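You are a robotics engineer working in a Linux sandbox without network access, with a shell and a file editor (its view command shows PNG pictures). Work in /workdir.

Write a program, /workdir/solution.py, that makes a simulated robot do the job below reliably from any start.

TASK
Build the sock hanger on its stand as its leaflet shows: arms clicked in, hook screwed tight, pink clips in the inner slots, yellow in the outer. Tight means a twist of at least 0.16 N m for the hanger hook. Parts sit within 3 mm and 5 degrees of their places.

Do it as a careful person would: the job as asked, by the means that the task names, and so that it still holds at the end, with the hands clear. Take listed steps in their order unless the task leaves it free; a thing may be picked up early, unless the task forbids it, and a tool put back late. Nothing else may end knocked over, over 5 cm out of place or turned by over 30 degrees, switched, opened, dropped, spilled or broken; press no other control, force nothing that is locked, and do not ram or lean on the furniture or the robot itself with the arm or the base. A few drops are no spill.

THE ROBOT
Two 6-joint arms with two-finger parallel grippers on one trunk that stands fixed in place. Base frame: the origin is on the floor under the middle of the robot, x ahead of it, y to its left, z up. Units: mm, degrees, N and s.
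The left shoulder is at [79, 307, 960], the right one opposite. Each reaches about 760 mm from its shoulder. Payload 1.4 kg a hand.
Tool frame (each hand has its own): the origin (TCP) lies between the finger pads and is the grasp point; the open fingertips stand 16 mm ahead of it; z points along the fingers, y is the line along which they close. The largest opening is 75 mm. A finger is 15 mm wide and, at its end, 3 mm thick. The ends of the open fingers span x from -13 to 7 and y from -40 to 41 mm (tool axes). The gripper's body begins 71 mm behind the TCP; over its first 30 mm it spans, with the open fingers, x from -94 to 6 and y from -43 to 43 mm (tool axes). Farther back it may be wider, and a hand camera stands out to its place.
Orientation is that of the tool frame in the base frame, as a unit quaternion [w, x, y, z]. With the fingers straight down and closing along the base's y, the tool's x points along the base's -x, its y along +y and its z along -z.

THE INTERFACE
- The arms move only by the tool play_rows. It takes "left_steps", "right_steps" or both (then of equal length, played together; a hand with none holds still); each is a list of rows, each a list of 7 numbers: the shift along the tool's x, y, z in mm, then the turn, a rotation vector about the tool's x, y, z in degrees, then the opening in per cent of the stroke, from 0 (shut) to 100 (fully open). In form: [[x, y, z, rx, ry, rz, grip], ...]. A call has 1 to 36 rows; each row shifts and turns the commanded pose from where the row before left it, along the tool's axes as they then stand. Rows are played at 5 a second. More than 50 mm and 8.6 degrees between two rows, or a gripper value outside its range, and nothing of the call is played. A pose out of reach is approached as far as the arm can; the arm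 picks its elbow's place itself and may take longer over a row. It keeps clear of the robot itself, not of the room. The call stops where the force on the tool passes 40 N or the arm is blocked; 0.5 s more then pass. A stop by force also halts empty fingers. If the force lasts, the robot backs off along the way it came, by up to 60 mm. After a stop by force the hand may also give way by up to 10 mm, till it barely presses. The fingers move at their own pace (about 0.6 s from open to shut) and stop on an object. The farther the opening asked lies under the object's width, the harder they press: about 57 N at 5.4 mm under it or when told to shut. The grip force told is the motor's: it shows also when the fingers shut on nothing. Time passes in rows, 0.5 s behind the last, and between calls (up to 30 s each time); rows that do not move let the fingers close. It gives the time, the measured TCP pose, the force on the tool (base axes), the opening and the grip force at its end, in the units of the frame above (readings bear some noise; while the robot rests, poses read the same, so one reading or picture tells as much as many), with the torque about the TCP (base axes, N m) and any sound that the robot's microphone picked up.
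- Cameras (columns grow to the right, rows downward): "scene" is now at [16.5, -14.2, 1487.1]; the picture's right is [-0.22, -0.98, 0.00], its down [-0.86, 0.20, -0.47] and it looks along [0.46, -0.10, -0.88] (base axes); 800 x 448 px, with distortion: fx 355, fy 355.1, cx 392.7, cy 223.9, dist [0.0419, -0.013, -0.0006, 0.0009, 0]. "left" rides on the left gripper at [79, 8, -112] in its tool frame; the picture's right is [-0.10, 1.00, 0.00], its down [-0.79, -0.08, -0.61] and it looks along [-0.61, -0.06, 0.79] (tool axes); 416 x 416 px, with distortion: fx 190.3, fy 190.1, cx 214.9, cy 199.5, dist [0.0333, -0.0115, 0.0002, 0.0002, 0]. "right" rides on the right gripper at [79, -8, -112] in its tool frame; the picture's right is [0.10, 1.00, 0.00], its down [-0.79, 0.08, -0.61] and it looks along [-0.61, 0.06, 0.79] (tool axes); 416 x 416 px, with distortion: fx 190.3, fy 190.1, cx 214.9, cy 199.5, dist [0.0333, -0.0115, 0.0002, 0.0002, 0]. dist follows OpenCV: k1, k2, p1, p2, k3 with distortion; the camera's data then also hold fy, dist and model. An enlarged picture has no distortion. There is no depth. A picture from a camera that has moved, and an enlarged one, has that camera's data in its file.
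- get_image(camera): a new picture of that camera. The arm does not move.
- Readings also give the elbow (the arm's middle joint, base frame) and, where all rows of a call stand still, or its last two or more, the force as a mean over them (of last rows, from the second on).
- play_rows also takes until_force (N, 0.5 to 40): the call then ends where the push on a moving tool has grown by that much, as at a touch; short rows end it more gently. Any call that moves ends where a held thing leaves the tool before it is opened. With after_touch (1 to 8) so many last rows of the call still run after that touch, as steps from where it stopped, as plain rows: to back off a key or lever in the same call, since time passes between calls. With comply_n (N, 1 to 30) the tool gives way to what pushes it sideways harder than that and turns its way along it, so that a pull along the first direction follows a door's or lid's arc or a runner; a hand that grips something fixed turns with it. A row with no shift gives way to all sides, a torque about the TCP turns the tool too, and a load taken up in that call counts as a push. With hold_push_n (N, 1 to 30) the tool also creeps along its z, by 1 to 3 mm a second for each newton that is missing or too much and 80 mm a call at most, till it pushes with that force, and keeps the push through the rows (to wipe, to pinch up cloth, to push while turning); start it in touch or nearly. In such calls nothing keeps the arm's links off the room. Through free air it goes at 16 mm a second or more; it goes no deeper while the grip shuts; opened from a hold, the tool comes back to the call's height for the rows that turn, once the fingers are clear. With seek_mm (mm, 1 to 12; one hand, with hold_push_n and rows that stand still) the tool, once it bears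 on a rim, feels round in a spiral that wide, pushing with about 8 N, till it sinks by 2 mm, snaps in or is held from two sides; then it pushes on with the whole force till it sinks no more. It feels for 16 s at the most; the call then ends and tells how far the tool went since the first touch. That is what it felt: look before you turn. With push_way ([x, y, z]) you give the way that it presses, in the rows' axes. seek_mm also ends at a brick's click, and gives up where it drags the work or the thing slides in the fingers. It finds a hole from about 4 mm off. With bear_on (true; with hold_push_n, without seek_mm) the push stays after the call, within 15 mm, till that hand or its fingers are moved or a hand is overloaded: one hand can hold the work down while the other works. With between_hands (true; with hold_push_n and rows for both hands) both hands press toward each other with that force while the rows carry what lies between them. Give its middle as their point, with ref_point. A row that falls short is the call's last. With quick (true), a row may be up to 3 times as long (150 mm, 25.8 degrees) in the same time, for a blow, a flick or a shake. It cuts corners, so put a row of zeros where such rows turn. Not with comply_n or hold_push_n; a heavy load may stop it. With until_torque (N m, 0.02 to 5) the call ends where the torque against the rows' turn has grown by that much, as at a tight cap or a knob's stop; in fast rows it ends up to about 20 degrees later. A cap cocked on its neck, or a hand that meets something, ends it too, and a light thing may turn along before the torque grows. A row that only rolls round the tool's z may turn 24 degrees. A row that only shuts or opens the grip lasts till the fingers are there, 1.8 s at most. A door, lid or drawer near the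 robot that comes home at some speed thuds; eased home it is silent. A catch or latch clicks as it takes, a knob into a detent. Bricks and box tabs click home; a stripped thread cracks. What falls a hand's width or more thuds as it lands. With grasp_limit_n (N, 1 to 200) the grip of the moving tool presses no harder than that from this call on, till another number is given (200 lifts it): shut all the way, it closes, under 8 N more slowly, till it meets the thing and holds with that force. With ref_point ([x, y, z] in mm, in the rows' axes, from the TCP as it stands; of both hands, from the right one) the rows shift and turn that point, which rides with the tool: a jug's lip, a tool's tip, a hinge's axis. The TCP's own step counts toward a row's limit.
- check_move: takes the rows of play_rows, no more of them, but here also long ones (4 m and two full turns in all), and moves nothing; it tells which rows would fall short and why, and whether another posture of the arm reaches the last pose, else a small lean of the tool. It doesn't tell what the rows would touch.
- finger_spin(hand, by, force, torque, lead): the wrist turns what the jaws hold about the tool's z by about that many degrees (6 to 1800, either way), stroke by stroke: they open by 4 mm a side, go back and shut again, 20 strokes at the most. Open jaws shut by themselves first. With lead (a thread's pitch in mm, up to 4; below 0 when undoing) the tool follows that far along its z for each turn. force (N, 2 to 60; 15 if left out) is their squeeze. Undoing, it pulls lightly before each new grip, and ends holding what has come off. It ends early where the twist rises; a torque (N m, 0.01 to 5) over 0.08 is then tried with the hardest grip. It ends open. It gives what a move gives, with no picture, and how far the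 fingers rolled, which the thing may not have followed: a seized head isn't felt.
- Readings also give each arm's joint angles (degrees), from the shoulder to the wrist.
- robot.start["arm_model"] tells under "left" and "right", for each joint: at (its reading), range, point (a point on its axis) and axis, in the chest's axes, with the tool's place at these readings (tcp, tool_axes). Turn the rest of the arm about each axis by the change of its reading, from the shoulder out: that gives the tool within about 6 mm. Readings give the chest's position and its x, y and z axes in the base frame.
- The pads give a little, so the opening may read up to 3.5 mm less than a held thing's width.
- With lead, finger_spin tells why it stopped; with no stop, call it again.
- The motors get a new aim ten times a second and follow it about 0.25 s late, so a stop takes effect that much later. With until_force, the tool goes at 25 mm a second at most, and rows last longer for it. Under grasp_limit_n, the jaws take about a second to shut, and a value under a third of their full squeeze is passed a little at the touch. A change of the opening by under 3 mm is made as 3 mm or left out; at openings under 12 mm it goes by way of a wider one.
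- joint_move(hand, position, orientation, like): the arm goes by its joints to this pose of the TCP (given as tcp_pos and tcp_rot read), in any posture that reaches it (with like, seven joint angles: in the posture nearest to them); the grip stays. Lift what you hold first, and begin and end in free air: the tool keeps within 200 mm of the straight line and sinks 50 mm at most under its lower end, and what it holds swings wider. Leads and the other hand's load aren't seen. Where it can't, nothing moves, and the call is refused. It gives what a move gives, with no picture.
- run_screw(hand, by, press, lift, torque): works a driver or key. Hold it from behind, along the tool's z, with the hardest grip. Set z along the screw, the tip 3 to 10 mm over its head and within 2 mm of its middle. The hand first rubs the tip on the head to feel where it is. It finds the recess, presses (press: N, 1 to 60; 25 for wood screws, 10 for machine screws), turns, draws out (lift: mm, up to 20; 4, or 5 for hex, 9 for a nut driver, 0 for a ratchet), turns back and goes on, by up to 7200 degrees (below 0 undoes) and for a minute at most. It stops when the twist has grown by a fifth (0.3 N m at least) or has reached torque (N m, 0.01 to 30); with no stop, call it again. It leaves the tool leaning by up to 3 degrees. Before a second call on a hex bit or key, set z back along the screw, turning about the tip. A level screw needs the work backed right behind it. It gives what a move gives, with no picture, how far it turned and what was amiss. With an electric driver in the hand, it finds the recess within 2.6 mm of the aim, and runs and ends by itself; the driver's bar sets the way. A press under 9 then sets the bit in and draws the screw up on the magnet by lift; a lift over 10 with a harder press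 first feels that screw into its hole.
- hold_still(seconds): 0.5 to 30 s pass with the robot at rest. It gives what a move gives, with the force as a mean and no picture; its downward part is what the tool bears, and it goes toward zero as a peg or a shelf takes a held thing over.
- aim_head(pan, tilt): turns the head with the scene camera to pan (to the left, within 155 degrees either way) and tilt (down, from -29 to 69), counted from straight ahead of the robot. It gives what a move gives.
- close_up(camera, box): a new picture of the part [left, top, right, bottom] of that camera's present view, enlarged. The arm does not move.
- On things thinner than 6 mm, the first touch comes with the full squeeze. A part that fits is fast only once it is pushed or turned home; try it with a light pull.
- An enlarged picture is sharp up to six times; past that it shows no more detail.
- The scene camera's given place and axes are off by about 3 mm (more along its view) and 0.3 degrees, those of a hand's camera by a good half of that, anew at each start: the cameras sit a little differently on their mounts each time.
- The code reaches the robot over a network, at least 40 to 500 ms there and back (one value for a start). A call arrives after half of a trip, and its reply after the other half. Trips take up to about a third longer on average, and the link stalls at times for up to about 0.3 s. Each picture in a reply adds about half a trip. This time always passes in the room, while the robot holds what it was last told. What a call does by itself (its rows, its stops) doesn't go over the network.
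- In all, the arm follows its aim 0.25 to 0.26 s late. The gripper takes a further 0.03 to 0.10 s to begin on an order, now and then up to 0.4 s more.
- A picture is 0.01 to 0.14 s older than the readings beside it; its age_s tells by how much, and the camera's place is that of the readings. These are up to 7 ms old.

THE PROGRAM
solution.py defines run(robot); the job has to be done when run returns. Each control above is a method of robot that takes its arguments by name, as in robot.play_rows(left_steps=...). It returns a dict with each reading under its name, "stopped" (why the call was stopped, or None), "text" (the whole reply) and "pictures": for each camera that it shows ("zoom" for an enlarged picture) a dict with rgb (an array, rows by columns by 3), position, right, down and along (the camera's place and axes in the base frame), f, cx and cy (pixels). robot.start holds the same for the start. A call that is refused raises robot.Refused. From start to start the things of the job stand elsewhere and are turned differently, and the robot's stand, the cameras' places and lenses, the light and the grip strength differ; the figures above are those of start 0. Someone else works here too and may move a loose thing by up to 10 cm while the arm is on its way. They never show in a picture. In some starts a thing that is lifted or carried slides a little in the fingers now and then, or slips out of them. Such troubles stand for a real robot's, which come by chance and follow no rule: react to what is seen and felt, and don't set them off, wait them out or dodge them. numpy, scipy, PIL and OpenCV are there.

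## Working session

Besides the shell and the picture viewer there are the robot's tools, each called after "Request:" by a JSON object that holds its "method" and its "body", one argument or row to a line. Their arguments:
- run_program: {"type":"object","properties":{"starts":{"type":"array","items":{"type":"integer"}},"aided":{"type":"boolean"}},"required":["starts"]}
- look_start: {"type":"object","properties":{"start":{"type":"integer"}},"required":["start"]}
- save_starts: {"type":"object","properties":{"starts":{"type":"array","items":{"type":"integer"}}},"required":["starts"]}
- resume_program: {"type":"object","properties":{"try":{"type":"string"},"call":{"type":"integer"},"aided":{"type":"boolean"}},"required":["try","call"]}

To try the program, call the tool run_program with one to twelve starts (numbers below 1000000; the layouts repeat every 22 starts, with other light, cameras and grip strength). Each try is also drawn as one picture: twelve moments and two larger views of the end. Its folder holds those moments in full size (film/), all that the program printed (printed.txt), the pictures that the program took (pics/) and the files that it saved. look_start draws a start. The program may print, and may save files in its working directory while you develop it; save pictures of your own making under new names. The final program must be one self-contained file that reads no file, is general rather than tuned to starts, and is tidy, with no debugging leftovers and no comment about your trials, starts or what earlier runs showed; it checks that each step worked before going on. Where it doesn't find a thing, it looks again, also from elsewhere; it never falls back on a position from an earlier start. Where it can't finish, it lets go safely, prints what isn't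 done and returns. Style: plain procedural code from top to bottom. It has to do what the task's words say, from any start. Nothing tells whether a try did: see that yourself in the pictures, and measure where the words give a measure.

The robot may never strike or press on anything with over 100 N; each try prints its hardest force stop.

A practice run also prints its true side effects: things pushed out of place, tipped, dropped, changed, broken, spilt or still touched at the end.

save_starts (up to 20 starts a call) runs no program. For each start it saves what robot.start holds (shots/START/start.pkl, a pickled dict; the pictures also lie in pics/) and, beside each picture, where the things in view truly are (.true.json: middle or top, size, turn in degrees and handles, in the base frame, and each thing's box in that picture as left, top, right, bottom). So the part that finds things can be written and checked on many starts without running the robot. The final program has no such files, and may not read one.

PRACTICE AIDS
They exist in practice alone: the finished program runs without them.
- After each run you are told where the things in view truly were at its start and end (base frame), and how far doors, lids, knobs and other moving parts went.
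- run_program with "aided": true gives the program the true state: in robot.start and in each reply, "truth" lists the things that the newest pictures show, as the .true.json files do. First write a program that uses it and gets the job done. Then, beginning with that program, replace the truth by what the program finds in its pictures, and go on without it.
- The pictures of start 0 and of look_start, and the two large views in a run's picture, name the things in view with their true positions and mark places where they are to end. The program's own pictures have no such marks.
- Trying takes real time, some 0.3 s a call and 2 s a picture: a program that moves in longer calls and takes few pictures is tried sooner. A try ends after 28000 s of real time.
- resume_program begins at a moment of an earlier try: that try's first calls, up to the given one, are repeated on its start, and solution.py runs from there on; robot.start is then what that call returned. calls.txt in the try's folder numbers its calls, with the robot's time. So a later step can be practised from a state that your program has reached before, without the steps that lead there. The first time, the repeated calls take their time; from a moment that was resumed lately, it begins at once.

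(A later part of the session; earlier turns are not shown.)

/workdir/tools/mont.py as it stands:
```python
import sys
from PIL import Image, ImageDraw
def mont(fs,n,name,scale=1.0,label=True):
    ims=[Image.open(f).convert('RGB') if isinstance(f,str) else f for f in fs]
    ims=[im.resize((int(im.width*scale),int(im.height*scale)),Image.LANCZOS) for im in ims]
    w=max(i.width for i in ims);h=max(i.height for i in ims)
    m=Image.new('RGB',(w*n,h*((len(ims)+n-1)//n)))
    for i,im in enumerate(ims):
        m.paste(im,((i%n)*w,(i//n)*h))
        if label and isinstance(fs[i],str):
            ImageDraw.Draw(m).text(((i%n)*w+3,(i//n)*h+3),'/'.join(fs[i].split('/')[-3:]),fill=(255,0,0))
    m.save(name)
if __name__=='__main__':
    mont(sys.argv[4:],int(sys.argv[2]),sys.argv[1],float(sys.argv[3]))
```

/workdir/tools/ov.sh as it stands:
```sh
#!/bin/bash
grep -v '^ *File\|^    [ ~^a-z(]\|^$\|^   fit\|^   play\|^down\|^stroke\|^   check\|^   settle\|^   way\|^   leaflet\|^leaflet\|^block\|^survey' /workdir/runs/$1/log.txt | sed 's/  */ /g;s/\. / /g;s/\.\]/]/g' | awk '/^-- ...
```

```bash
cd /workdir && cat src/70_plan.py src/75_carry.py
```

```text
# ---------------------------------------------------------------- choosing hand, grip and way

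HOP = 7.0
ROLLS = (0, 3, -3, 5, -5, 7, -7, 9, -9)


def way_out(stop, maps):
    """The shift that takes a part out of its slot or from under the hanger; None where it can be lifted straight."""
    points = points_of(stop)
    if stop["site"] == "slot":
        return slot_way(stop) * (15 + ((frame_of(stop)[:3, 3] - points) @ slot_way(stop)).max()) + 5 * UP
    if stop["site"] == "table" and (maps[2][cells(points[from_hub(points) < 155])] > HUB_TOP).any():
        nearest = (points[from_hub(points).argmin()] - now["hub"][:3, 3]) * (1, 1, 0)
        return unit(nearest) * 158 - nearest + UP * min(25, HUB_TOP - 6 - points[:, 2].max())


def gape(stop):
    """How wide the fingers come apart for a part at a stop."""
    return 50 if stop["kind"] == "hook" and lean(frame_of(stop)) > 45 else KIT[stop["kind"]]["wide"]


def rolling(tools):
    """How awkward it is that one finger stands lower than the other."""
    return (tools[..., 2, 1] / 0.4) ** 2


def efforts(stop, maps, picking):
    """For each hand and grip, how awkward it is to hold a part at a stop."""
    kit, frame = KIT[stop["kind"]], frame_of(stop)
    tools = frame @ kit["grips"]
    usable = kit["fine"] & (rolling(tools) < 2.4) & (tools[..., 2, 2] < dict(stud=-0.62, slot=-0.08, hole=-0.08).get(stop["site"], -0.49))
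    if stop["site"] == "pocket":
        usable &= (TILTS >= -10) & (TILTS <= np.array([[55], [50]]))
    lift, side = dict(slot=75, hole=90).get(stop["site"], 20), way_out(stop, maps)
    width = gape(stop) if picking or stop["site"] != "pocket" else 20
    cost = np.full((2, *usable.shape), np.inf)
    for i, hand in enumerate(HANDS):
        cost[i][usable] = effort(hand, tools[usable], width, maps, lift, side)
        for turn in (-20, -40, -60) if stop["site"] == "stud" else ():
            cost[i][usable] = np.maximum(cost[i][usable], effort(hand, frame @ spin(turn) @ kit["grips"][usable], width, maps))
    return cost + rolling(tools) + stop.get("strain", 0) + 4 * (side is not None and stop["site"] == "table")


def tipped(cost):
    """Efforts for setting the hook down on a slant, from which it drops upright."""
    padded = np.pad(cost, ((0, 0), (0, 0), (6, 6)), constant_values=np.inf)
    return np.array([padded[..., 6 + k:6 + k + cost.shape[2]] + (k / 3) ** 2 for k in range(-6, 7)])


def slanting(stop):
    return stop["kind"] == "hook" and stop["site"] == "table" and lean(stop["frame"]) < 10


def free_spots(maps):
    """Some spots of the bare table, clear of the hanger."""
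    grid = np.stack(np.meshgrid(np.arange(240, 700, 20), np.arange(-400, 420, 20), [TABLE]), -1).reshape(-1, 3)
    grid = grid[(from_hub(grid) > 175) & np.all([on_ground(grid + (*step, 0)) for step in circle(45, 8)], axis=0)]
    free = cv2.distanceTransform((maps[0] <= TABLE).astype(np.uint8), cv2.DIST_L2, 3)[cells(grid)] * CELL
    free, spots = np.minimum(free, 90) - grid[:, 0] / 25, []
    while len(spots) < 12 and free.max() > 8:
        spots.append(grid[free.argmax()])
        free[np.linalg.norm(grid - spots[-1], axis=1) < 55] = 0
    return spots


def bare(points, maps):
    return on_ground(points).all() and maps[2][cells(points)].max() <= TABLE


def way_stops(kind, things, maps):
    """Stops where one of the things can be set down, to be taken anew with another grip or hand."""
    stops = []
    if kind in SLOT_RADIUS:
        taken = list(now["built"]) + [thing.get("name") for thing in now["things"]]
        stops += [on_hanger(kind, k, yaw) for k in range(6) if (kind, k) not in taken for yaw in range(0, 360, 20)]
    if any(thing["site"] == "table" for thing in things):
        rests = KIT[kind]["rests"][1:2] if kind == "arm" else KIT[kind]["rests"]
        frames = [spin(yaw, spot) @ rest for spot in free_spots(maps) for rest in rests for yaw in range(0, 360, 20)]
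        stops += [dict(kind=kind, site="table", frame=frame, strain=3 * ramp((inv(now["table"]) @ frame)[0, 3], -190, -290))
                  for frame in frames if bare(apply(frame, KIT[kind]["points"]), maps)]
    return stops


def askew(stop, roll):
    """A pocket entered with the arm rolled a little, which its play allows and which gains reach."""
    local = stop["local"] @ pose((0, 0, -9), (roll, 0, 0)) @ pose((0, 0, 9))
    return dict(stop, local=local, frame=hanger() @ local, strain=abs(roll) * 0.7)


def open_goals(kind):
    """The free places for a kind of part; each is a list of stops that are all equally right.

    As in the leaflet, three arms go into every other pocket first."""
    free = [k for k in range(COUNTS[kind]) if (kind, k) not in now["built"]]
    if kind == "arm" and 3 < len(free) < 6:
        free = [k for k in free if ("arm", (k + 2) % 6) in now["built"] or ("arm", (k + 4) % 6) in now["built"]]
    if kind == "arm":
        return [[askew(on_hanger(kind, k), roll) for roll in ROLLS] for k in free]
    return [[on_hanger(kind, k, yaw) for yaw in range(0, 360, 20 if kind == "hook" else 180)] for k in free]


def routes(things, urgent=(), aside=()):
    """For each free place, the first move on the easiest way there; the most awkward place comes first.

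    A way has up to two stops between. With aside (arms still to come), it begins with one that these leave free.
    A move is the place's name, the thing, the hand, the grip, the stop and the slant at which to let go there."""
    kind, habit = things[0]["kind"], ((abs(TILTS) - 25) / 45) ** 2 + 0.5 * (TILTS < 0)
    picks = np.array([efforts(thing, reliefs(thing), True) + habit for thing in things])
    haste = np.reshape([20 * among(thing, urgent) for thing in things], (-1, 1, 1, 1))
    maps, moves, stops = reliefs(*things[:len(things) == 1]), [], None
    for goal in open_goals(kind):
        ends = np.array([efforts(stop, maps, False) for stop in goal])
        options, onward, name = goal, ends, goal[0]["name"]
        if aside or (picks + ends.min(0) - haste).min() > HOP - haste.max():
            if stops is None:
                later = reliefs(*things[:len(things) == 1], more=aside)
                stops = way_stops(kind, things, later)
                takes = np.array([efforts(stop, later, True) for stop in stops]).reshape(-1, *ends.shape[1:])
                leaves = np.array([tipped(c).min(0) if slanting(stop) else c for stop, c in zip(stops, takes)]).reshape(takes.shape)
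            for _ in range(2):
                worth = HOP + (takes + habit + onward.min(0)).min((1, 2, 3))
                options = goal + [dict(stop, bound=name) for stop in stops]
                onward = np.concatenate([ends, leaves + worth[:, None, None, None]])
            onward[:len(goal)] += np.inf if aside else 0
        total = picks + onward.min(0)
        i, *grip = np.unravel_index((total - haste).argmin(), total.shape)
        stop = options[onward[(slice(None), *grip)].argmin()]
        slant = 5 * (tipped(efforts(stop, later, True))[(slice(None), *grip)].argmin() - 6) if slanting(stop) else 0
        urge = total.min() * (-1 if aside else 1) + 1000 * (things[i].get("bound") == name)
        if total.min() < np.inf:
            moves.append((urge, name, things[i], HANDS[grip[0]], KIT[kind]["grips"][grip[1], grip[2]], stop, slant))
        now["log"] = now.get("log", []) + [round(float(total.min()), 1)]
    return [move_[1:] for move_ in sorted(moves, key=lambda move_: -move_[0])]


def hindered(things, arms):
    """The things that get harder to take once these arms stand."""
    return [thing for thing in things if arms and
            efforts(thing, reliefs(thing, more=arms), True).min() > efforts(thing, reliefs(thing), True).min() + 2.5]


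def grounded(kind, frame, height=0):
    return raised(frame, TABLE + height - apply(frame, KIT[kind]["bulk"])[:, 2].min())


def fetch_move(thing):
    """The easiest way to lay a part down handier with an odd grip: cost, hand, grip and the frame in which to let go.

    An arm that is let go nearly upright rolls onto its feet; one on its back is first laid on its side."""
    kind, odd, maps = thing["kind"], KIT[thing["kind"]].get("odd", np.empty((0, 4, 4))), reliefs(thing)
    later = reliefs(thing, more=arms_to_come())
    rolls = (0, 12, -12, 24, -24) + (80, -80, 100, -100) * (lean(thing["frame"]) > 135) if kind == "arm" else (0,)
    stops = [(stop["frame"], efforts(stop, later, True).min() + 2 * HOP * (lean(stop["frame"]) > 45))
             for stop in way_stops(kind, [thing], later) if stop["site"] == "table"]
    frames = np.array([grounded(kind, frame @ pose(turn=(roll, 0, 0)), 3) for frame, _ in stops for roll in rolls]).reshape(-1, 4, 4)
    landing = np.array([handy + min((roll / 15) ** 2, abs(roll) / 6) for _, handy in stops for roll in rolls])
    odd = odd[(thing["frame"] @ odd)[:, 2, 2] < -0.3]
    best, tools = (np.inf,), thing["frame"] @ odd
    for hand in HANDS:
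        picks = effort(hand, tools, ODD_WIDE, maps, 20, way_out(thing, maps)) + rolling(tools) + 4 * (2 * odd[:, 1, 1] * odd[:, 2, 1]) ** 8
        for i in np.flatnonzero(picks < np.inf):
            ends = frames @ squared(kind, odd[i])
            total = picks[i] + landing + rolling(ends) + 2 * ends[:, 2, 2]
            rows = np.argsort(total + 100 * ((reserve(hand, ends) < 15) | (ends[:, 2, 2] > -0.3)))[:30]
            for row, cost in zip(rows, total[rows] + effort(hand, ends[rows], ODD_WIDE, maps)):
                best = min(best, (cost, hand, odd[i], frames[row]), key=lambda move_: move_[0])
    return best


def stranded():
    """The parts on the table that no usual grip takes on to their places."""
    return [thing for thing in now["things"] if thing["site"] == "table" and
            (efforts(thing, reliefs(thing), True).min() > 8 or thing["kind"] == "arm" and lean(thing["frame"]) > 30)]


def arms_to_come():
    return [on_hanger("arm", k) for k in range(6) if ("arm", k) not in now["built"]]


def choose(kind):
    """The next move of a kind of part. What an arm of the hanger would shut in is used or put aside before."""
    things = [thing for thing in now["things"] if thing["kind"] == kind]
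    if not things:
        raise Trouble("no further %s part was found" % kind)
    coming = arms_to_come()
    urgent = hindered([thing for thing in now["things"] if thing["site"] == "table" and "bound" not in thing], coming)
    moves = routes([thing for thing in things if thing["site"] == "slot"][:1] or things, urgent)
    if not moves:
        raise Trouble("no way was found to bring a %s part to its place" % kind)
    for name, thing, *rest in moves:
        if not hindered([other for other in urgent if other is not thing], [on_hanger(*name)]):
            return thing, *rest
    for thing in hindered([other for other in urgent if other is not moves[0][1]], [on_hanger(*moves[0][0])]):
        for move_ in routes([thing], aside=coming):
            return move_[1:]
    return moves[0][1:]


# ---------------------------------------------------------------- taking and carrying
# now["holding"] tells the hand, the kind of part, the openings that suit the grip and, as "held", the part's frame in the tool's.

def load_of(hand):
    holding = now["holding"]
    return apply(holding["held"], KIT[holding["kind"]]["points"]) if holding and holding["hand"] == hand else ()


def travel(hand, target):
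    """Takes the tool to the target, well clear of everything. An empty hand goes high; a held part stays low."""
    start, maps, errors = where(hand), reliefs(), now["errors"][hand]
    base, width, load = footing(hand, errors), max(opening(hand), now["width"][hand]), load_of(hand)
    heights = np.arange(min(start[2, 3], target[2, 3]), 1070, 20)
    ends = np.array([[joints_for(hand, inv(base) @ raised(tool, height - tool[2, 3]), 509) for tool in (start, target)] for height in heights])
    ends = ends.clip(JOINT_LOW + 2 + errors[:6], JOINT_HIGH - 2 + errors[:6])
    count = int(np.ptp(ends, axis=1).max() / 4) + 2
    grid = np.array([[base @ links(hand, q)[-1] for q in np.linspace(*pair, count)] for pair in ends])
    first, last = ((abs(heights - tool[2, 3]).argmin(), i) for tool, i in ((start, 0), (target, count - 1)))
    grid[first], grid[last] = start, target
    cost = np.array([[np.array([1000, 20, 4, 0])[room(hand, raised(row, drop), width, maps, load)] for row in grid] for drop in (0, -12)])
    cost = cost + 0.02 * (grid[..., 2, 3] - TABLE if len(load) else np.maximum(0, 900 - grid[..., 2, 3]))
    queue, reached = [(0, [first])], set()
    while queue[0][1][-1] != last:
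        total, path = heapq.heappop(queue)
        if path[-1] not in reached:
            reached.add(path[-1])
            for up, on in ((1, 0), (-1, 0), (0, 1), (1, 1), (-1, 1)):
                k, i = path[-1][0] + up, path[-1][1] + on
                if 0 <= k < len(heights) and i < count:
                    heapq.heappush(queue, (total + cost[on, k, i] + abs(up) * (1 + 2 * on), path + [(k, i)]))
    print("   way", round(queue[0][0]), [int(grid[node][2, 3]) for node in queue[0][1][::4]], max(cost[0][node] for node in queue[0][1]).round())
    if not move(hand, *[grid[node] for node in queue[0][1][1:]]):
        raise Trouble("the %s hand stopped on its way: %s" % (hand, now["reply"]["stopped"]))


def parked(hand):
    return size(where(hand)[:3, 3] - rest_pose(hand)[:3, 3]) < 40


def park(hand):
    if not parked(hand):
        travel(hand, rest_pose(hand))


def approach(hand, target, width):
    """Takes the other hand out of the way and this one, opened so wide, to the target."""
    park(HANDS[hand == "left"])
    now["width"][hand] = width
    travel(hand, target)


def focus_of(kind, hand, frame):
    """Of an arm, only the stretch near the fingers is looked at; the hook is not enlarged so far that its flutes count."""
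    x = np.clip(apply(inv(frame) @ where(hand), (0, 0, 12))[0], 27, 100)
    return dict(arm=column(oblong(max(15, x - 60), min(136, x + 63), -12, 9), -10, 9), hook=column(circle(36, 8), 0, 72)).get(kind)


def colour_of(fit):
    """Whether a fitted clip is pink or yellow."""
    rgb = fit["picture"]["rgb"]
    points = apply(fit["view"], KIT["pink"]["points"])
    u, v = np.round(pixels(fit["picture"], points[~hidden(points, np.zeros(3), fit["cover"], 1.0)])).astype(int).T
    shades = (rgb[v.clip(0, len(rgb) - 1), u.clip(0, len(rgb) - 1)] + 1.0) / now["white"]
    red, green, blue = np.median(shades[np.argsort(shades.min(1) / shades[:, 0])[:len(shades) // 2 + 1]], axis=0)
    return "yellow" if green - blue > 0.15 * red else "pink"


def find(hand, thing, frame, reach):
    """Where the hand's camera sees a thing that should be within reach (mm) of a frame."""
    kind, upright = thing["kind"], thing["site"] in ("hole", "slot")
    pivot = apply(frame, KIT[kind]["spot"])
    turns = (0,) if reach < 5 or upright else (0, -4, 4) if kind == "arm" else (0, -10, 10)
    guesses = perches(frame, thing) if thing["site"] == "slot" else [swung(frame, pivot, turn) for turn in turns]
    fit = sight(hand, KIT[kind]["shape"], guesses, reach, (4, 4, 1, 1.5, 1.5, 0.2) if upright else (4, 4, 3, 2, 2, 4),
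                around(hand, frame, thing), focus_of(kind, hand, frame))
    if fit["share"] < (0.55 if reach > 5 else 0.45) or kind in SLOT_RADIUS and colour_of(fit) != kind:
        raise Trouble("the %s part is not where it was seen" % kind)
    return fit["frame"]


def grips_part(hand, thick):
    return thick[0] < opening(hand) < thick[1]


def in_hand():
    """Sees anew how the held part sits in the fingers; if it seems to have slid, it is sought more widely."""
    hand, kind, held, thick = (now["holding"][key] for key in ("hand", "kind", "held", "thick"))
    if not grips_part(hand, thick):
        raise Trouble("the %s part has slipped" % kind)
    pad, fits = where(hand) @ pose((0, 0, 12)), []
    give = np.array([1, 1, 1, 1, 1, 0.1 if kind in SLOT_RADIUS else 1.5])
    slides = [(0, turn, 0) for turn in range(-27, 28, 3)] + [held[:3, 0] * turn for turn in range(-45, 46, 9) if thick == ODD_THICK]
    for turns, reach in (([(0, 0, 0)], 3), (slides, 7)):
        guesses = [pad @ pose(turn=turn) @ pose((0, 0, -12)) @ held for turn in turns]
        fits.append(sight(hand, KIT[kind]["shape"], guesses, reach, give * (1 + reach / 4), around(hand, where(hand) @ held),
                          focus_of(kind, hand, where(hand) @ held)))
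        if fits[0]["share"] > 0.7:
            break
    fit = fits[-1] if fits[-1]["share"] > fits[0]["share"] + 0.08 else fits[0]
    if fit["share"] < 0.45:
        raise Trouble("the %s part is not seen in the fingers" % kind)
    now["holding"]["held"] = inv(where(hand)) @ fit["frame"]


def held_solids():
    holding = now["holding"]
    return placed(KIT[holding["kind"]]["shape"], where(holding["hand"]) @ holding["held"])[1]


def over_table(tool, width, level):
    """The pose, lifted if need be so that the fingertips stay clear of the table's level."""
    return backed(tool, max(0, level + 1.5 - apply(tool, hand_points(width)[0])[:, 2].min()) / size(tool[:2, 1]))


def pick(thing, hand, grip, width, thick):
    """Takes a thing, guided by the hand's camera, and lifts it clear."""
    kind, frame = thing["kind"], frame_of(thing)
    approach(hand, backed(frame @ grip, 35), width)
    frame = find(hand, thing, frame, 12)
    for height in (12, 0):
        level = apply(frame, KIT[kind]["bulk"])[:, 2].min() if thing["site"] == "table" else TABLE
        tool = over_table(frame @ grip, width, level)
        if not move(hand, backed(tool, height), pace=10):
            raise Trouble("the fingers met something beside the %s part" % kind)
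        frame = find(hand, thing, frame, 3) if height else frame
    settle(hand, tool, 0.8, 3)
    set_width(hand, 0)
    shift = way_out(thing, reliefs(thing))
    steps = [raised(tool, 20), raised(tool, 40)] if shift is None else [raised(tool, shift[2]), pose(shift) @ tool]
    if not (grips_part(hand, thick) and all(move(hand, step, pace=8, rest=0) for step in steps)):
        raise Trouble("the fingers did not get the %s part" % kind)
    now["things"] = [it for it in now["things"] if it is not thing]
    now["holding"] = dict(hand=hand, kind=kind, held=inv(squared(kind, inv(frame) @ tool)), thick=thick)
    in_hand()


def unload(hand):
    """Eases off until the tool no longer presses down."""
    for _ in range(6):
        if force(hand)[2] < 4:
            break
        play(hand, [np.r_[where(hand)[2, :3] * force(hand)[2] / 4, 0, 0, 0]] * 3)


def release(hand, width, height=35):
    """Opens the fingers and lifts the hand straight off."""
    set_width(hand, width)
    now["holding"] = None
    move(hand, backed(where(hand), height), pace=12)


def lay_down(hand):
    """Lays what the hand holds, as flat as it can, on a free spot of the table."""
    maps, load = reliefs(), load_of(hand)
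    bulk = np.vstack([load, hand_points(30)[0]])
    tools = [tool_pose(spot, heading, tilt) for spot in free_spots(maps)[:5] for heading in range(-90, 91, 30) for tilt in range(-30, 61, 5)]
    tools = np.array([raised(tool, TABLE + 2 - apply(tool, bulk)[:, 2].min()) for tool in tools])
    cost = [apply(tool, load.mean(0))[2] + 100 * (not bare(apply(tool, load), maps)) for tool in tools]
    tool = tools[(cost + effort(hand, tools, 64, maps)).argmin()]
    travel(hand, raised(tool, 30))
    move(hand, tool, pace=6)
    unload(hand)
    release(hand, opening(hand) + 20)


def free_hands():
    """Sets down what is held and takes both hands out of the way."""
    for hand in HANDS:
        if not parked(hand):
            unload(hand)
            if now["holding"] and now["holding"]["hand"] == hand and opening(hand) > 2.5:
                lay_down(hand)
            else:
                release(hand, now["width"][hand] or opening(hand) + 20, 25)
            park(hand)
```

```bash
cd /workdir && cat src/80_build.py
```

```text
# ---------------------------------------------------------------- putting parts in their places

def aim(frame):
    """The tool's pose that brings the held part to a frame."""
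    tool = frame @ inv(now["holding"]["held"])
    if reserve(now["holding"]["hand"], tool) < -4:
        raise Trouble("the part sits so in the fingers that its place is out of reach")
    return tool


def downward(hand):
    return [float(v) for v in -where(hand)[2, :3]]


def see_hub(hand, cover=(), turns=(0,)):
    """Where the hand's camera sees the hub; its twist on the stand is noted."""
    for turns, reach, enough in ((turns, 5, 0.66), ((0, -4, 4, -8, 8, -13), 10, 0.55)):
        fit = sight(hand, built_shape(), [hanger() @ spin(turn) for turn in turns], reach, (3, 3, 2, 0.7, 0.7, 4), cover, HUB[0][::9, :3])
        if fit["share"] > enough:
            now["twist"] = between(now["hub"], fit["frame"])[5]
            return fit["frame"]
    raise Trouble("the hand's camera does not make out the hub")


def set_down(hand, frame, slant, width):
    """Sets the held part down on the table."""
    def tool():
        pivot = frame @ inv(now["holding"]["held"]) @ pose((0, 0, 12))
        return over_table(aim(grounded(now["holding"]["kind"], pivot @ pose(turn=(0, -slant, 0)) @ inv(pivot) @ frame)), width, TABLE)

    travel(hand, raised(tool(), 30))
    in_hand()
    move(hand, raised(tool(), 8), pace=10)
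    move(hand, raised(tool(), -0.5), pace=3)
    unload(hand)
    release(hand, width)


def press(hand, *pushes):
    """Presses down with one force after the other, and tells whether a click was heard."""
    for push in pushes:
        play(hand, [np.zeros(6)] * 8, hold_push_n=push, push_way=downward(hand))
        if "snap" in now["reply"]["text"] or "click" in now["reply"]["text"]:
            return True
    return False


def press_with_fingertips(arm):
    """Presses on the root of an arm that stands loose in its pocket."""
    ways = [(heading, tilt) for heading in range(0, 360, 15) for tilt in range(10, 55, 10)]
    pokes = np.array([arm["local"] @ tool_pose((25, 0, 9), heading, tilt) @ pose((-5.5, 0, -16)) for heading, tilt in ways])
    hand, i = easiest(raised(hanger() @ pokes, 2), 0, reliefs(), [np.sin(np.radians(heading)) ** 2 + (tilt / 40) ** 2 for heading, tilt in ways])
    approach(hand, raised(hanger() @ pokes[i], 20), 0)
    tool = see_hub(hand) @ pokes[i]
    settle(hand, raised(tool, 9))
    heard = press(hand, 10, 26, 30)
    unload(hand)
    move(hand, raised(tool, 30), pace=12)
    return heard


def into_pocket(hand, stop):
    """Lines an arm's peg up with its pocket, lowers it in and presses it home.

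    The camera judges the peg's distance least well, so further tries aim a little outward or inward."""
    travel(hand, raised(aim(stop["frame"]), 30))
    for outward in (0, 2, -1.5, 3.5, 0.5, -2.5, 2, 5):
        in_hand()
        for height in (14.5, 12):
            seat = see_hub(hand, held_solids()) @ stop["local"]
            tool = aim(seat @ pose((outward, 0, 0)))
            settle(hand, raised(tool, height), 0.5)
        move(hand, raised(tool, 7), raised(tool, 0), pace=2.5)
        show(hand, "down", tool)
        heard = press(hand, 10)
        peg = apply(inv(seat) @ where(hand) @ now["holding"]["held"], (24, 0, 0))
        print("peg", outward, peg)
        if heard or peg[2] < 3.3:
            break
        unload(hand)
        move(hand, raised(tool, 14), raised(tool, 28), pace=6)
    else:
        raise Trouble("an arm does not enter its pocket")
    heard = heard or press(hand, 26, 30)
    unload(hand)
    release(hand, 20)
    arm = now["built"][stop["name"]] = on_hanger(*stop["name"])
    if not (heard or press_with_fingertips(arm) or press_with_fingertips(arm)):
        raise Trouble("an arm does not click in")


def see_slot(hand, stop, cover):
    """Where the hand's camera sees the hanger, judged by the arm that holds a slot."""
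    k, radius = stop["name"][1], SLOT_RADIUS[stop["kind"]]
    frame = hanger() @ spin(60 * k)
    cover = cover + around(hand, frame @ pose((100, 0, 9)), now["built"]["arm", k], stop)
    for turns in ((0,), (0, -3, 3, -6, 6)):
        fit = sight(hand, ARM, [frame @ spin(turn) for turn in turns], 6, (3, 3, 2, 1, 1, 1.5), cover, column(oblong(45, 136, -12, 9), 0, 9))
        if fit["share"] > 0.6:
            now["twist"] += np.degrees(apply(inv(frame) @ fit["frame"], (radius, 0, 9))[1] / radius) * 0.8
            return fit["frame"] @ spin(-60 * k)
    raise Trouble("the hand's camera does not make out an arm's slot")


def slide_clip(hand, *poses, pace=3):
    if not move(hand, *poses, pace=pace):
        raise Trouble("a clip did not get into its slot: %s" % now["reply"]["stopped"])


def into_slot(hand, stop):
    """Slides a clip's stem into its slot from the side, lets its head down on the arm and checks its seat.

    The hanger turns away from the push until its play on the stand is used up."""
    def tool(hub, out, up):
        return pose(slot_way(stop) * out + UP * up) @ aim(hub @ stop["local"])

    outs = way_out(stop, None) @ slot_way(stop) + np.array([7, 3.5, 0])
    clear = outs[(effort(hand, np.array([tool(hanger(), out, 6) for out in outs]), 20, reliefs(), 74) - outs / 2).argmin()]
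    travel(hand, tool(hanger(), clear, 80))
    in_hand()
    hub = see_slot(hand, stop, held_solids())
    settle(hand, tool(hub, clear, 80), 1.2)
    try:
        slide_clip(hand, tool(hub, clear, 6), pace=12)
        in_hand()
        for out in (19, 14):
            hub = see_slot(hand, stop, held_solids())
            settle(hand, tool(hub, out, 6), 0.6)
        slide_clip(hand, tool(hub, 7, 6), tool(hub, 1, 6))
        hub = hub @ spin(max(0, PLAY - now["twist"]))
        now["twist"] = max(PLAY, now["twist"])
        for _ in range(3):
            inside = tool(hub, -1.5, 6)
            slide_clip(hand, inside)
            hub = see_slot(hand, stop, held_solids())
            short = (where(hand) - tool(hub, 0, 6))[:3, 3] @ slot_way(stop)
            print("short", round(short, 1), round(now["twist"], 1))
            if short < 1:
                break
        slide_clip(hand, raised(inside, -5.8))
    except Trouble:
        if now["holding"]["thick"][0] < opening(hand):
            move(hand, raised(where(hand), max(0, (tool(hub, 0, 6) - where(hand))[2, 3])), tool(hub, clear, 6), pace=5)
        raise
    release(hand, 26, 25)
    now["things"].append(stop)
    hub = see_slot(hand, stop, placed(CLIP, hub @ stop["local"])[1])
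    fit = sight(hand, CLIP, perches(hub @ stop["local"], stop), 8, (3, 3, 1, 3, 3, 2), around(hand, hub @ stop["local"], stop))
    miss = between(hub @ stop["local"], fit["frame"])
    print("seat", miss, round((hub @ stop["local"])[:3, :3] @ miss[:3] @ slot_way(stop), 1), round(fit["share"], 2), round(now["twist"], 1))
    if fit["share"] < 0.5:
        raise Trouble("a clip is not seen in its slot")
    if size(miss[:2]) > 2.5 or size(miss[3:]) > 5:
        stop["local"] = inv(hub) @ fit["frame"]
    elif "bound" not in stop:
        now["built"][stop["name"]] = now["things"].pop()


def heading_of(tool):
    return wrap(bearing(tool[:3, 1]) - 90)


def onto_stud(hand, stop):
    """Sets the hook on the stud and starts its thread under a light push."""
    travel(hand, raised(aim(stop["frame"]), 22))
    in_hand()
    for height in (10, 6):
        hub = see_hub(hand, held_solids())
        tool = aim(hub @ stop["local"])
        settle(hand, raised(tool, height), 0.5)
    move(hand, raised(tool, -1), pace=2)
    swings = np.array([swung(tool, hub[:3, 3], angle) for angle in range(10, 130, 10)])
    wind(hand, 10 * np.append(np.isinf(effort(hand, swings, 64, reliefs())), True).argmax(), hold_push_n=4, push_way=downward(hand))
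    unload(hand)
    yaw = bearing((inv(hanger()) @ where(hand) @ now["holding"]["held"])[:3, 0])
    now["built"][stop["name"]], now["tight"] = on_hanger("hook", 0, yaw), 0
    release(hand, 66, 20)


def collar_grip(height, heading, tilt):
    return tool_pose(now["hub"][:3, 3] + UP * (height + 10), heading, tilt) @ pose((0, 0, -12))


def screwing_grip():
    """The hand, the tilt and the range of headings that give the longest strokes at the stud."""
    headings, maps, best = np.arange(-150, 151, 5), reliefs(now["built"]["hook", 0]), (0,)
    for hand, tilt in itertools.product(HANDS, range(30, 55, 5)):
        free = effort(hand, np.array([collar_grip(10, heading, tilt) for heading in headings]), 66, maps, 8) < 1.8
        for run in np.split(np.arange(len(free)), np.flatnonzero(np.diff(free)) + 1):
            if free[run[0]]:
                best = max(best, (min(5 * len(run), 150) - tilt / 2, hand, tilt, headings[run[0]], headings[run[-1]]))
    if best[0] < 60:
        raise Trouble("no hand has room to turn the hook")
    return best[1:]


def see_hook(hand, turned):
    """How the hook stands on the stud after it was turned so far: its bearing and its height over the hub."""
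    hook = now["built"]["hook", 0]
    yaw, height = bearing(frame_of(hook)[:3, 0]) - turned, hook["local"][2, 3] - turned * 1.25 / 360
    hub = see_hub(hand, placed(HOOK, spin(yaw, now["hub"][:3, 3] + UP * height))[1], (0, -4, 4))
    guess = hub @ spin(yaw - bearing(hub[:3, 0]), UP * height)
    fit = sight(hand, HOOK, [guess @ spin(turn) for turn in (0, -12, 12, 168, 180, 192)], 2, (0.3, 0.3, 2, 0.3, 0.3, 8))
    if fit["share"] < 0.5:
        raise Trouble("the hook is not seen on the stud")
    yaw, height = bearing(fit["frame"][:3, 0]), height + np.clip(between(guess, fit["frame"])[2], -1.5, 1.5) * 0.6
    hook["local"] = spin(yaw - bearing(hanger()[:3, 0]), UP * height)
    return yaw, height


def screw_tight():
    """Turns the hook stroke by stroke. The hub gives on its stand like a spring, so its twist shows the torque."""
    hand, tilt, last, first = screwing_grip()
    print("screwing", hand, tilt, last, first)
    approach(hand, raised(collar_grip(now["built"]["hook", 0]["local"][2, 3], first, tilt), 25), 66)
    (yaw, height), heading, twists = see_hook(hand, 0), first, []
    for stroke in range(60):
        start = min(range(first, last, -5), key=lambda a: max(45, abs(wrap(yaw - a, 180))))
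        if not move(hand, *[collar_grip(height, a, tilt) for a in np.linspace(heading, start, int(abs(start - heading) / 6) + 2)]):
            now["shunned"].append((hand, where(hand)))
            raise Trouble("the hand met something at the hook")
        set_width(hand, 0)
        if not grips_part(hand, KIT["hook"]["thick"]):
            raise Trouble("the fingers do not get the hook's collar")
        heading = heading_of(where(hand))
        for _ in range(40):
            if heading < last + 4 or now["tight"] > 1:
                break
            step = 150 if height > 11.4 else 30 if height > 10.6 else 12 if now["twist"] > -7.5 else 6
            wind(hand, min(heading - last, step), until_torque=0.3)
            turned = wrap(heading - heading_of(where(hand)))
            heading, (yaw, height) = heading - turned, see_hook(hand, turned)
            twists.append(now["twist"])
            now["tight"] += now["twist"] < max(-11, min(-9.5, np.median(twists) - 3.8)) and height < 10.8
            print("stroke", stroke, round(heading), round(yaw), round(height, 2), round(now["twist"], 1), now["reply"][hand + "_ft_torque"][2], now["reply"]["stopped"])
        if now["tight"] > 1:
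            wind(hand, now["twist"] - 1)
            release(hand, 66, 25)
            now["twist"] = 0
            return see_hook(hand, 0)
        set_width(hand, 66, 3)
    raise Trouble("the hook does not get tight")


def straighten():
    """Nudges the hanger, by one of its arms, back to the middle of its play on the stand."""
    now["nudges"] += 1
    straddles = np.array([spin(60 * k) @ pinch((100, 0, 8.3), 180, tilt) for k in range(6) for tilt in range(15, 45, 5)])
    hand, i = easiest(hanger() @ straddles, 32, reliefs())
    approach(hand, raised(hanger() @ straddles[i], 25), 32)
    for _ in range(4):
        hub = see_hub(hand, placed(HOOK, frame_of(now["built"]["hook", 0]))[1], (0, -2, 2))
        print("straighten", now["twist"])
        move(hand, hub @ straddles[i], pace=8)
        if abs(now["twist"]) < 0.8:
            break
        move(hand, hub @ spin(-now["twist"] - PLAY * np.sign(now["twist"])) @ straddles[i], pace=4)
        now["twist"] = 0
    release(hand, 32, 30)


# ---------------------------------------------------------------- making room for the hanger

SWEEP = np.array([rot((0, 0, 60 * k + turn)) @ (radius, 0, 0) for k in range(6) for turn in range(-17, 10, 2) for radius in (100, 120, 137)])
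PUSHES = dict(block=(72, [((40 * s, y, 15), (-s, 0, 0)) for s in (1, -1) for y in range(-110, 111, 10)]
                     + [((x, 130 * s, 15), (0, -s, 0)) for s in (1, -1) for x in (-20, 0, 20)]),
              leaflet=(115, [((x, height * np.tan(np.pi / 6), height), (0, 1, 0)) for x in range(-160, 161, 20) for height in (35, 70)]))


def clearance(name, frame):
    """How far the block or the leaflet keeps from where arms and hanging clips will be."""
    x, y, _ = apply(inv(frame) @ now["hub"], SWEEP).T
    return (np.maximum(x * np.sign(x.mean()) - 40, abs(y) - 130) if name == "block" else 15 - y).min()


def pushed(frame, radius, spot, way):
    """Where a thing slides, whose weight rests about that radius out, when a fingertip pushes a spot of it a short way."""
    way = (way @ frame[:3, :3])[:2]
    shift = (radius ** 2 * way + spot * (spot @ way)) / (radius ** 2 + spot @ spot)
    return frame @ spin(np.degrees(spot[0] * shift[1] - spot[1] * shift[0]) / radius ** 2, (*shift, 0))


def plan_push(name, home):
    """The push that clears the hanger and leaves the thing nearest to its home: hand, first pose and way."""
    frame, maps, pushes = now[name], reliefs(), []
    rim = np.array([(x, y, 0) for x in (-48, 48) for y in range(-138, 139, 6)] + [(x, y, 0) for x in range(-48, 49, 6) for y in (-138, 138)])
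    radius, sides = PUSHES[name]
    for spot, way in sides:
        way, moved = frame[:3, :3] @ way, frame
        for distance in range(5, 100, 5):
            moved = pushed(moved, radius, np.array(spot[:2]), 5 * way)
            points, off, turn = apply(moved, rim), size(moved[:2, 3] - home[:2, 3]), abs(wrap(between(home, moved)[5], 180))
            fresh = (abs(apply(inv(frame), points)[:, :2]) - (46, 136)).max(1) > 0
            if turn > 25 or name == "block" and maps[0][cells(points[fresh])].max(initial=0) > TABLE:
                break
            if clearance(name, moved) > clearance(name, frame) + 2:
                pushes.append((max(0, 6 - clearance(name, moved)) * 2 + off / 2 + turn / 3, spot, way, distance, moved))
    tips = np.array([tool_pose((0, 0, 0), heading, tilt) @ pose((0, 0, -13)) for heading in range(-150, 151, 15) for tilt in range(0, 65, 10)])
    best = (np.inf,)
    for cost, spot, way, distance, moved in sorted(pushes, key=lambda push: push[0]):
        if cost < best[0]:
            firsts = pose(apply(frame, spot) - 17 * way) @ tips
            for hand in HANDS:
                ends = pose(way * distance) @ firsts
                total = cost + 2 * effort(hand, firsts, 0, maps, 60)
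                total[(reserve(hand, pose(12 * way) @ ends) < 5) | (room(hand, frame @ inv(moved) @ ends, 0, maps) < 2)] = np.inf
                best = min(best, (total.min(), hand, firsts[total.argmin()], way * (distance + 11)), key=lambda push: push[0])
    return best[1:]


def push_aside(name):
    """Pushes the block of clips or the leaflet aside, as little as will do, if it stands under the hanger."""
    home = now[name]
    for _ in range(5):
        print(name, round(clearance(name, now[name]), 1), between(home, now[name])[[0, 1, 5]])
        push = plan_push(name, home) if clearance(name, now[name]) < 1 else ()
        if not push:
            break
        hand, first, way = push
        approach(hand, raised(first, 25), 0)
        if move(hand, first, pace=10):
            move(hand, pose(way) @ first, pace=5, until_force=22)
        show(hand, "pushed", pose(way) @ first)
        move(hand, pose(-10 * unit(way)) @ where(hand), pose(-10 * unit(way) + 60 * UP) @ where(hand), pace=20)
        survey()


# ---------------------------------------------------------------- the job

def bring(kind):
    """Takes a part to its place or to a stop on the way there. A grip that fails is shunned from then on."""
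    now["moves"] += 1
    if now["moves"] > 70:
        raise Trouble("the parts do not reach their places")
    thing, hand, grip, stop, slant = choose(kind)
    print(now["reply"]["clock"], thing["kind"], thing["site"], frame_of(thing)[:3, 3].round(), hand, "->", stop["site"], stop.get("name"), "via" * ("bound" in stop), round(stop.get("strain", 0) / 0.7) or "", round(heading_of(stop["frame"] @ grip)), round(180 - lean(stop["frame"] @ grip)), now.pop("log"))
    now["shunned"].append((hand, frame_of(thing) @ grip))
    pick(thing, hand, grip, gape(thing), KIT[thing["kind"]]["thick"])
    now["shunned"][-1] = (hand, stop["frame"] @ grip)
    if stop["site"] == "table":
        set_down(hand, stop["frame"], slant, gape(stop))
        now["things"].append(stop)
        stop["frame"] = find(hand, stop, stop["frame"], 15)
    else:
        dict(pocket=into_pocket, stud=onto_stud, slot=into_slot)[stop["site"]](hand, stop)
    now["shunned"].pop()


def fetch_stranded():
    """Lays the parts that lie far off or the wrong way up where they are handy."""
    while now["moves"] < 70:
        moves = [(*fetch_move(thing), thing) for thing in stranded()]
        if not any(move_[0] < np.inf for move_ in moves):
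            break
        cost, hand, grip, frame, thing = min(moves, key=lambda move_: move_[0])
        print(now["reply"]["clock"], "fetch", thing["kind"], thing["frame"][:3, 3].round(), round(lean(thing["frame"])), hand, round(cost, 1), "->", frame[:3, 3].round(), round(lean(frame)), apply(grip, (0, 0, 12)).round(), (thing["frame"] @ grip)[2, 1:3], (frame @ grip)[2, 1:3])
        now["moves"] += 1
        now["shunned"].append((hand, thing["frame"] @ grip))
        pick(thing, hand, grip, ODD_WIDE, ODD_THICK)
        set_down(hand, frame, 0, ODD_WIDE)
        now["shunned"].pop()
        survey()


def left_to_do():
    missing = {kind: sum((kind, k) not in now["built"] for k in range(count)) for kind, count in COUNTS.items()}
    return ["%d %s part(s) not in place" % (n, kind) for kind, n in missing.items() if n] + ["hook not tight"] * int(now["tight"] < 2)


def next_step():
    """Does the first of the leaflet's steps that is still open."""
    push_aside("leaflet")
    push_aside("block")
    fetch_stranded()
    for kind in COUNTS:
        if open_goals(kind) or kind == "hook" and now["tight"] < 2:
            while open_goals(kind):
                bring(kind)
            return screw_tight() if kind == "hook" else None
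    straighten()


def run(robot):
    get_ready(robot)
    job()


def job():
    setbacks = []
    while len(setbacks) < 15 and setbacks.count(len(now["built"])) < 6:
        try:
            free_hands()
            survey()
            if not left_to_do() and (abs(now["twist"]) < 0.8 or now["nudges"] > 2):
                break
            next_step()
        except Trouble as trouble:
            print("SETBACK", trouble)
            setbacks.append(len(now["built"]))
    free_hands()
    print("LEFT", left_to_do())
```

```bash
cd /workdir && cat exp/common.py; cat tools/sub.py; cat tools/fits.py; cat tools/dev.py
```

```text
import pickle,os,time,traceback
np.set_printoptions(precision=2,suppress=True,linewidth=170)
_log=open('log.txt','w');_print=print
def print(*a):
    _print(*a,file=_log);_log.flush()
def extra(r):
    return [l for l in r['text'].split('\n') if l and not l.startswith(('left_','right_','clock','chest','head','left joints','right joints','stops so far'))]
def show(h,tag='',T=None):
    r=now['reply'];W=where(h)
    print(tag,h[0],'t',r['clock'],W[:3,3],'' if T is None else np.r_[W[:3,3]-T[:3,3],rotvec(W@inv(T))],'F',force(h),'op',opening(h),r['stopped'] or '',extra(r) or '')
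def save(name):
    pickle.dump({k:v for k,v in now.items() if k!='robot'},open(name+'.pkl','wb'))
def load(robot,name):
    now.update(pickle.load(open(name,'rb')));now.update(robot=Counted(robot),reply=robot.start);_calls[0]=int(name[-8:-4])
def snap(cam,P,r,tag=''):
    C=eye_of(cam);pts=apply(inv(C),np.array(P,float)+np.vstack([np.eye(3),-np.eye(3)])*r)
    return close_up(cam,pts,2)
def draw(p,m,X,cover=(),scale=2,im=None,col=(255,0,0)):
    if im is None:im=cv2.resize(p['rgb'],None,fx=scale,fy=scale,interpolation=cv2.INTER_CUBIC)
    for u in in_sight(p,m,X,cover)[1]:
        cv2.circle(im,tuple(int(v) for v in((u+.5)*scale-.5)*16),12,col,-1,cv2.LINE_AA,4)
    return im
_sight=sight;_n=[0];_calls=[0]
class Counted:
    def __init__(s,r):s.r=r;s.start=r.start;s.Refused=r.Refused
    def __getattr__(s,k):
        f=getattr(s.r,k)
        def g(**a):
            _calls[0]+=1;return f(**a)
        return g
def sight(camera,shape,guesses,reach,give,cover=(),focus=None):
    import sys
    f=_sight(camera,shape,guesses,reach,give,cover,focus);_n[0]+=1
    if 'picture' in f:
        im=draw(f['picture'],shape,f['view'],f['cover'],1.5);cv2.putText(im,f"{_n[0]} {f['share']:.2f} {f['count']}",(5,30),0,1,(0,255,0),2)
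        cv2.imwrite(f'fit{_n[0]:03d}.jpg',im[:,:,::-1],[1,80])
    print('   fit',_n[0],sys._getframe(1).f_code.co_name,camera[0],round(f['share'],2),f['count'],between(guesses[0],f['frame']))
    return f
_play=play
def play(hand,steps,**o):
    import sys
    d=_play(hand,steps,**o);r=now['reply']
    if r['stopped'] or extra(r) or 'hold_push_n' in o or abs(force(hand)).max()>16:show(hand,'   play#%d %s %s'%(_calls[0],sys._getframe(2).f_code.co_name,o.get('hold_push_n','')))
    return d
_choose=choose
def choose(*a):
    save('at%04d'%_calls[0]);print('--- call',_calls[0],'real',round(time.time()-_t0))
    return _choose(*a)
_settle=settle
def settle(hand,target,*a):
    c=_calls[0];_settle(hand,target,*a);m=between(where(hand),target)
    if size(m[:3])>1.2:print('   settle',_calls[0]-c,m,round(reserve(hand,target)))
_survey=survey
def survey():
    _survey();print('survey',[(t['kind'],t['frame'][:3,3].round().tolist(),round(lean(t['frame']))) for t in now['things'] if t['site']=='table'],sum(t['site']=='hole' for t in now['things']),'built',len(now['built']),'twist',round(now['twist'],1))
_panorama=panorama
def panorama():
    p=_panorama();cv2.imwrite('pano%04d.jpg'%_calls[0],p['rgb'][:,:,::-1],[1,95]);save('sv%04d'%_calls[0]);return p
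_run=run;_t0=time.time()
def run(robot):
    try:
        (main if 'main' in globals() else lambda r:_run(Counted(r)))(robot)
    except Exception:
        t=traceback.format_exc();print(t);_print(t[-130:])
    _print([l[8:60].strip() for l in open('log.txt') if l.startswith(('SETBACK','LEFT'))]);_print('calls',_calls[0],'real',round(time.time()-_t0),'built',len(now.get('built',())))
def sub(p,a,b):
    p='/workdir/src/'+[f for f in __import__('os').listdir('/workdir/src') if f.startswith(p)][0] if p[0].isdigit() else p
    s=open(p).read();assert s.count(a)==1,(p,s.count(a),a);open(p,'w').write(s.replace(a,b))
def cut(p,a,b,new):
    import os
    p='/workdir/src/'+[f for f in os.listdir('/workdir/src') if f.startswith(p)][0]
    s=open(p).read();i=s.index(a);j=s.index(b,i) if b else len(s);open(p,'w').write(s[:i]+new+s[j:])
import sys;sys.path.insert(0,'/workdir/tools')
from mont import mont
from PIL import Image
d=sys.argv[1];ims=[]
for a in sys.argv[2:]:
    r,n=a.split(':') if ':' in a else (d,a)
    ims.append(Image.open(f'/workdir/runs/{r}/fit{int(n):03d}.jpg').resize((480,480)))
mont(ims,min(3,len(ims)),'/tmp/a.png',1)
import glob,json,pickle,sys,time,os
for _f in sorted(glob.glob('/workdir/src/*.py')): exec(compile(open(_f).read(),_f,'exec'))
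from PIL import Image
sys.path.insert(0,'/workdir/tools')
from mont import mont
np.set_printoptions(precision=2,suppress=True,linewidth=170)
def loadpic(f):
    p=json.load(open(f.replace('.png','.json')))
    p['rgb']=cv2.imread(f)[:,:,::-1].copy()
    return p
def draw(p,m,X,cover=(),scale=2,im=None,col=(255,0,0)):
    if im is None:im=cv2.resize(p['rgb'],None,fx=scale,fy=scale,interpolation=cv2.INTER_CUBIC)
    for u in in_sight(p,m,X,cover)[1]:
        cv2.circle(im,tuple(int(v) for v in((u+.5)*scale-.5)*16),12,col,-1,cv2.LINE_AA,4)
    return im
def sheet(ims,n,scale=1,name='/tmp/a.png'):
    mont([Image.fromarray(i) if isinstance(i,np.ndarray) else i for i in ims],n,name,scale)
import inspect
def defaults(fn):return {k:v.default for k,v in inspect.signature(fn).parameters.items() if v.default is not inspect._empty}
_ns=[];_mode=[None,0]
def edge(start,end,first,second,curved=False):
    start,end=np.array(start,float),np.array(end,float);n=max(1,round(size(end-start)/1.2))
    if _mode[0]=='rec':_ns.append(n)
    if _mode[0]=='play':n=_ns[_mode[1]];_mode[1]+=1
    return [[*(start+(end-start)*(i+.5)/n),*unit(end-start),*first,*second,curved] for i in range(n)]
def bundle(fn,par,free,obs,Xs,spans,sig=None,psig=3):
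    """obs: (picture, group, args, cover, pre) ; view = pre@Xs[group]"""
    X0=list(Xs);par=dict(par);p0=dict(par);nf=len(free);D=np.zeros((len(Xs),6));sig=np.array(sig if sig is not None else [[10]*6]*len(Xs),float)
    for span in spans:
        cache={};A=[];b=[];w=[]
        for p,g,args,cover,pre in obs:
            if args not in cache:
                _ns.clear();_mode[0]='rec';m=fn(*args,**par);J=[]
                for k in free:
                    _mode[:]=['play',0];J.append((fn(*args,**{**par,k:par[k]+.01})[0][:,:3]-m[0][:,:3]))
                _mode[0]=None;cache[args]=m,J
            m,J=cache[args];X=pre@nudged(X0[g],D[g])
            rows,spots,nn=in_sight(p,m,X,cover)
            if len(rows)<5:continue
            off,wt=nearest_edges(p,spots,nn,span);P=m[0][rows,:3]
            a=np.zeros((len(rows),nf+6*len(Xs)))
            for i,j in enumerate(J):a[:,i]=((pixels(p,apply(X,P+j[rows]))-spots)*nn).sum(1)/.01
            for i,d in enumerate(np.eye(6)*.01):a[:,nf+6*g+i]=((pixels(p,apply(pre@nudged(X0[g],D[g]+d),P))-spots)*nn).sum(1)/.01
            A.append(a);b.append(off);w.append(wt)
        A=np.vstack(A);b=np.concatenate(b);w=np.concatenate(w);K=1/np.r_[[psig]*nf,sig.ravel()]**2;cur=np.r_[[par[k]-p0[k] for k in free],D.ravel()];c=np.zeros(len(K))
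        for k in range(10):
            t=.5*w/(1+((A@c-b)/(max(.5,span/4)*(3 if k<3 else 1)))**2)
            c=np.linalg.solve(A.T@(A*t[:,None])+np.diag(K),A.T@(t*b)-K*cur)
        for k,v in zip(free,c):par[k]+=v
        D+=c[nf:].reshape(-1,6)
    print({k:round(float(v),2) for k,v in par.items()},'share',np.mean((abs(A@c-b)<1)&(w>.15)).round(2))
    return par,[nudged(X,d) for X,d in zip(X0,D)],D
def state(s,run=None):
    f=sorted(glob.glob(f'/workdir/runs/{run or "*"}_start{s}/state.pkl'))[0 if run is None else -1]
    now.clear();now.update(pickle.load(open(f,'rb')));return now['pano']
```

```bash
cd /workdir && tools/ov.sh 039_start8 | tail -50; ls runs/039_start8 | head -20; ls runs/039_start8/film
```

```text
pushed l t 84.5 [ 398.85 -209.99 742.2 ] [-0.19 2.28 -1.13 0.69 -0.07 0.4 ] F [-4.7 8.5 2.4] op 0.0 
pushed r t 118.4 [ 432.14 -261.19 742.43] [ 2.15 3.5 -0.96 0.83 -0.26 -0.06] F [ 2.5 3 -1.7] op 0.0 
#81 127.9 arm table [457 83 738] right -> table None via -60 26 [8.1, 3.8, 0.0, 0.0, 0.0, 6.3]
#98 168.1 arm table [410 95 737] right -> table None via 1 -60 26 [1.1, 1.1, 0.0, 0.0, 0.0, 1.1]
#117 204.1 arm table [504 71 737] left -> table None via 40 19 [1.1, 1.1, 0.0, 0.0, 0.0, 1.1]
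#139 250.5 arm table [ 355 -206 733] right -> pocket ('arm', 0) 30 15 [1.1, 1.1, 0.0, 0.0, 0.0, 1.1]
peg 0 [23.88 -0.01 -0.82]
#171 306.1 arm table [317 119 737] right -> pocket ('arm', 2) -30 25 [0.0, 0.0]
peg 0 [22.8 0.36 -1.27]
#198 346.0 arm table [364 107 737] right -> pocket ('arm', 4) 90 25 [0.0]
peg 0 [23.04 0.09 -0.81]
#219 380.4 arm table [ 296 -266 733] right -> pocket ('arm', 1) 91 10 [4.8, 1.4, 4.8]
peg 0 [24.28 -0.15 6.1 ]
peg 2 [26.1 0.43 10.55]
peg -1.5 [20.98 -0.31 3.68]
peg 3.5 [26.87 0.16 9.39]
peg 0.5 [25.05 0.5 8.87]
peg -2.5 [21.56 0.32 -0.04]
#324 512.1 arm table [401 71 733] right -> pocket ('arm', 5) 3 -30 25 [1.4, 5.1]
peg 0 [26.02 0.03 -1.43]
#353 554.2 arm table [270 131 738] right -> pocket ('arm', 3) 30 20 [1.4]
SETBACK the right hand stopped on its way: stopped in row 4 (right hand): the held thing left the tool; the commanded pose is now 
#376 581.3 arm table [341 94 733] right -> pocket ('arm', 3) 30 40 [1.1]
peg 0 [22.34 0.28 -1.02]
#419 639.3 hook table [528 262 742] left -> table None via 50 50 [9.8]
#440 685.9 hook table [323 181 717] right -> stud ('hook', 0) 20 25 [0.0]
screwing right 30 -75 120
SETBACK the hand met something at the hook
SETBACK the hanger is not seen on its stand
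LEFT ['6 pink part(s) not in place', '6 yellow part(s) not in place', 'hook not tight']
at0081.pkl
at0098.pkl
at0117.pkl
at0139.pkl
at0171.pkl
at0198.pkl
at0219.pkl
at0324.pkl
at0353.pkl
at0376.pkl
at0419.pkl
at0440.pkl
calls.txt
film
film.png
fit001.jpg
fit002.jpg
fit003.jpg
fit004.jpg
fit005.jpg
00_0s.png
01_19s.png
02_48s.png
03_85s.png
04_128s.png
05_178s.png
06_242s.png
07_304s.png
08_377s.png
09_469s.png
10_612s.png
11_783s.png
```

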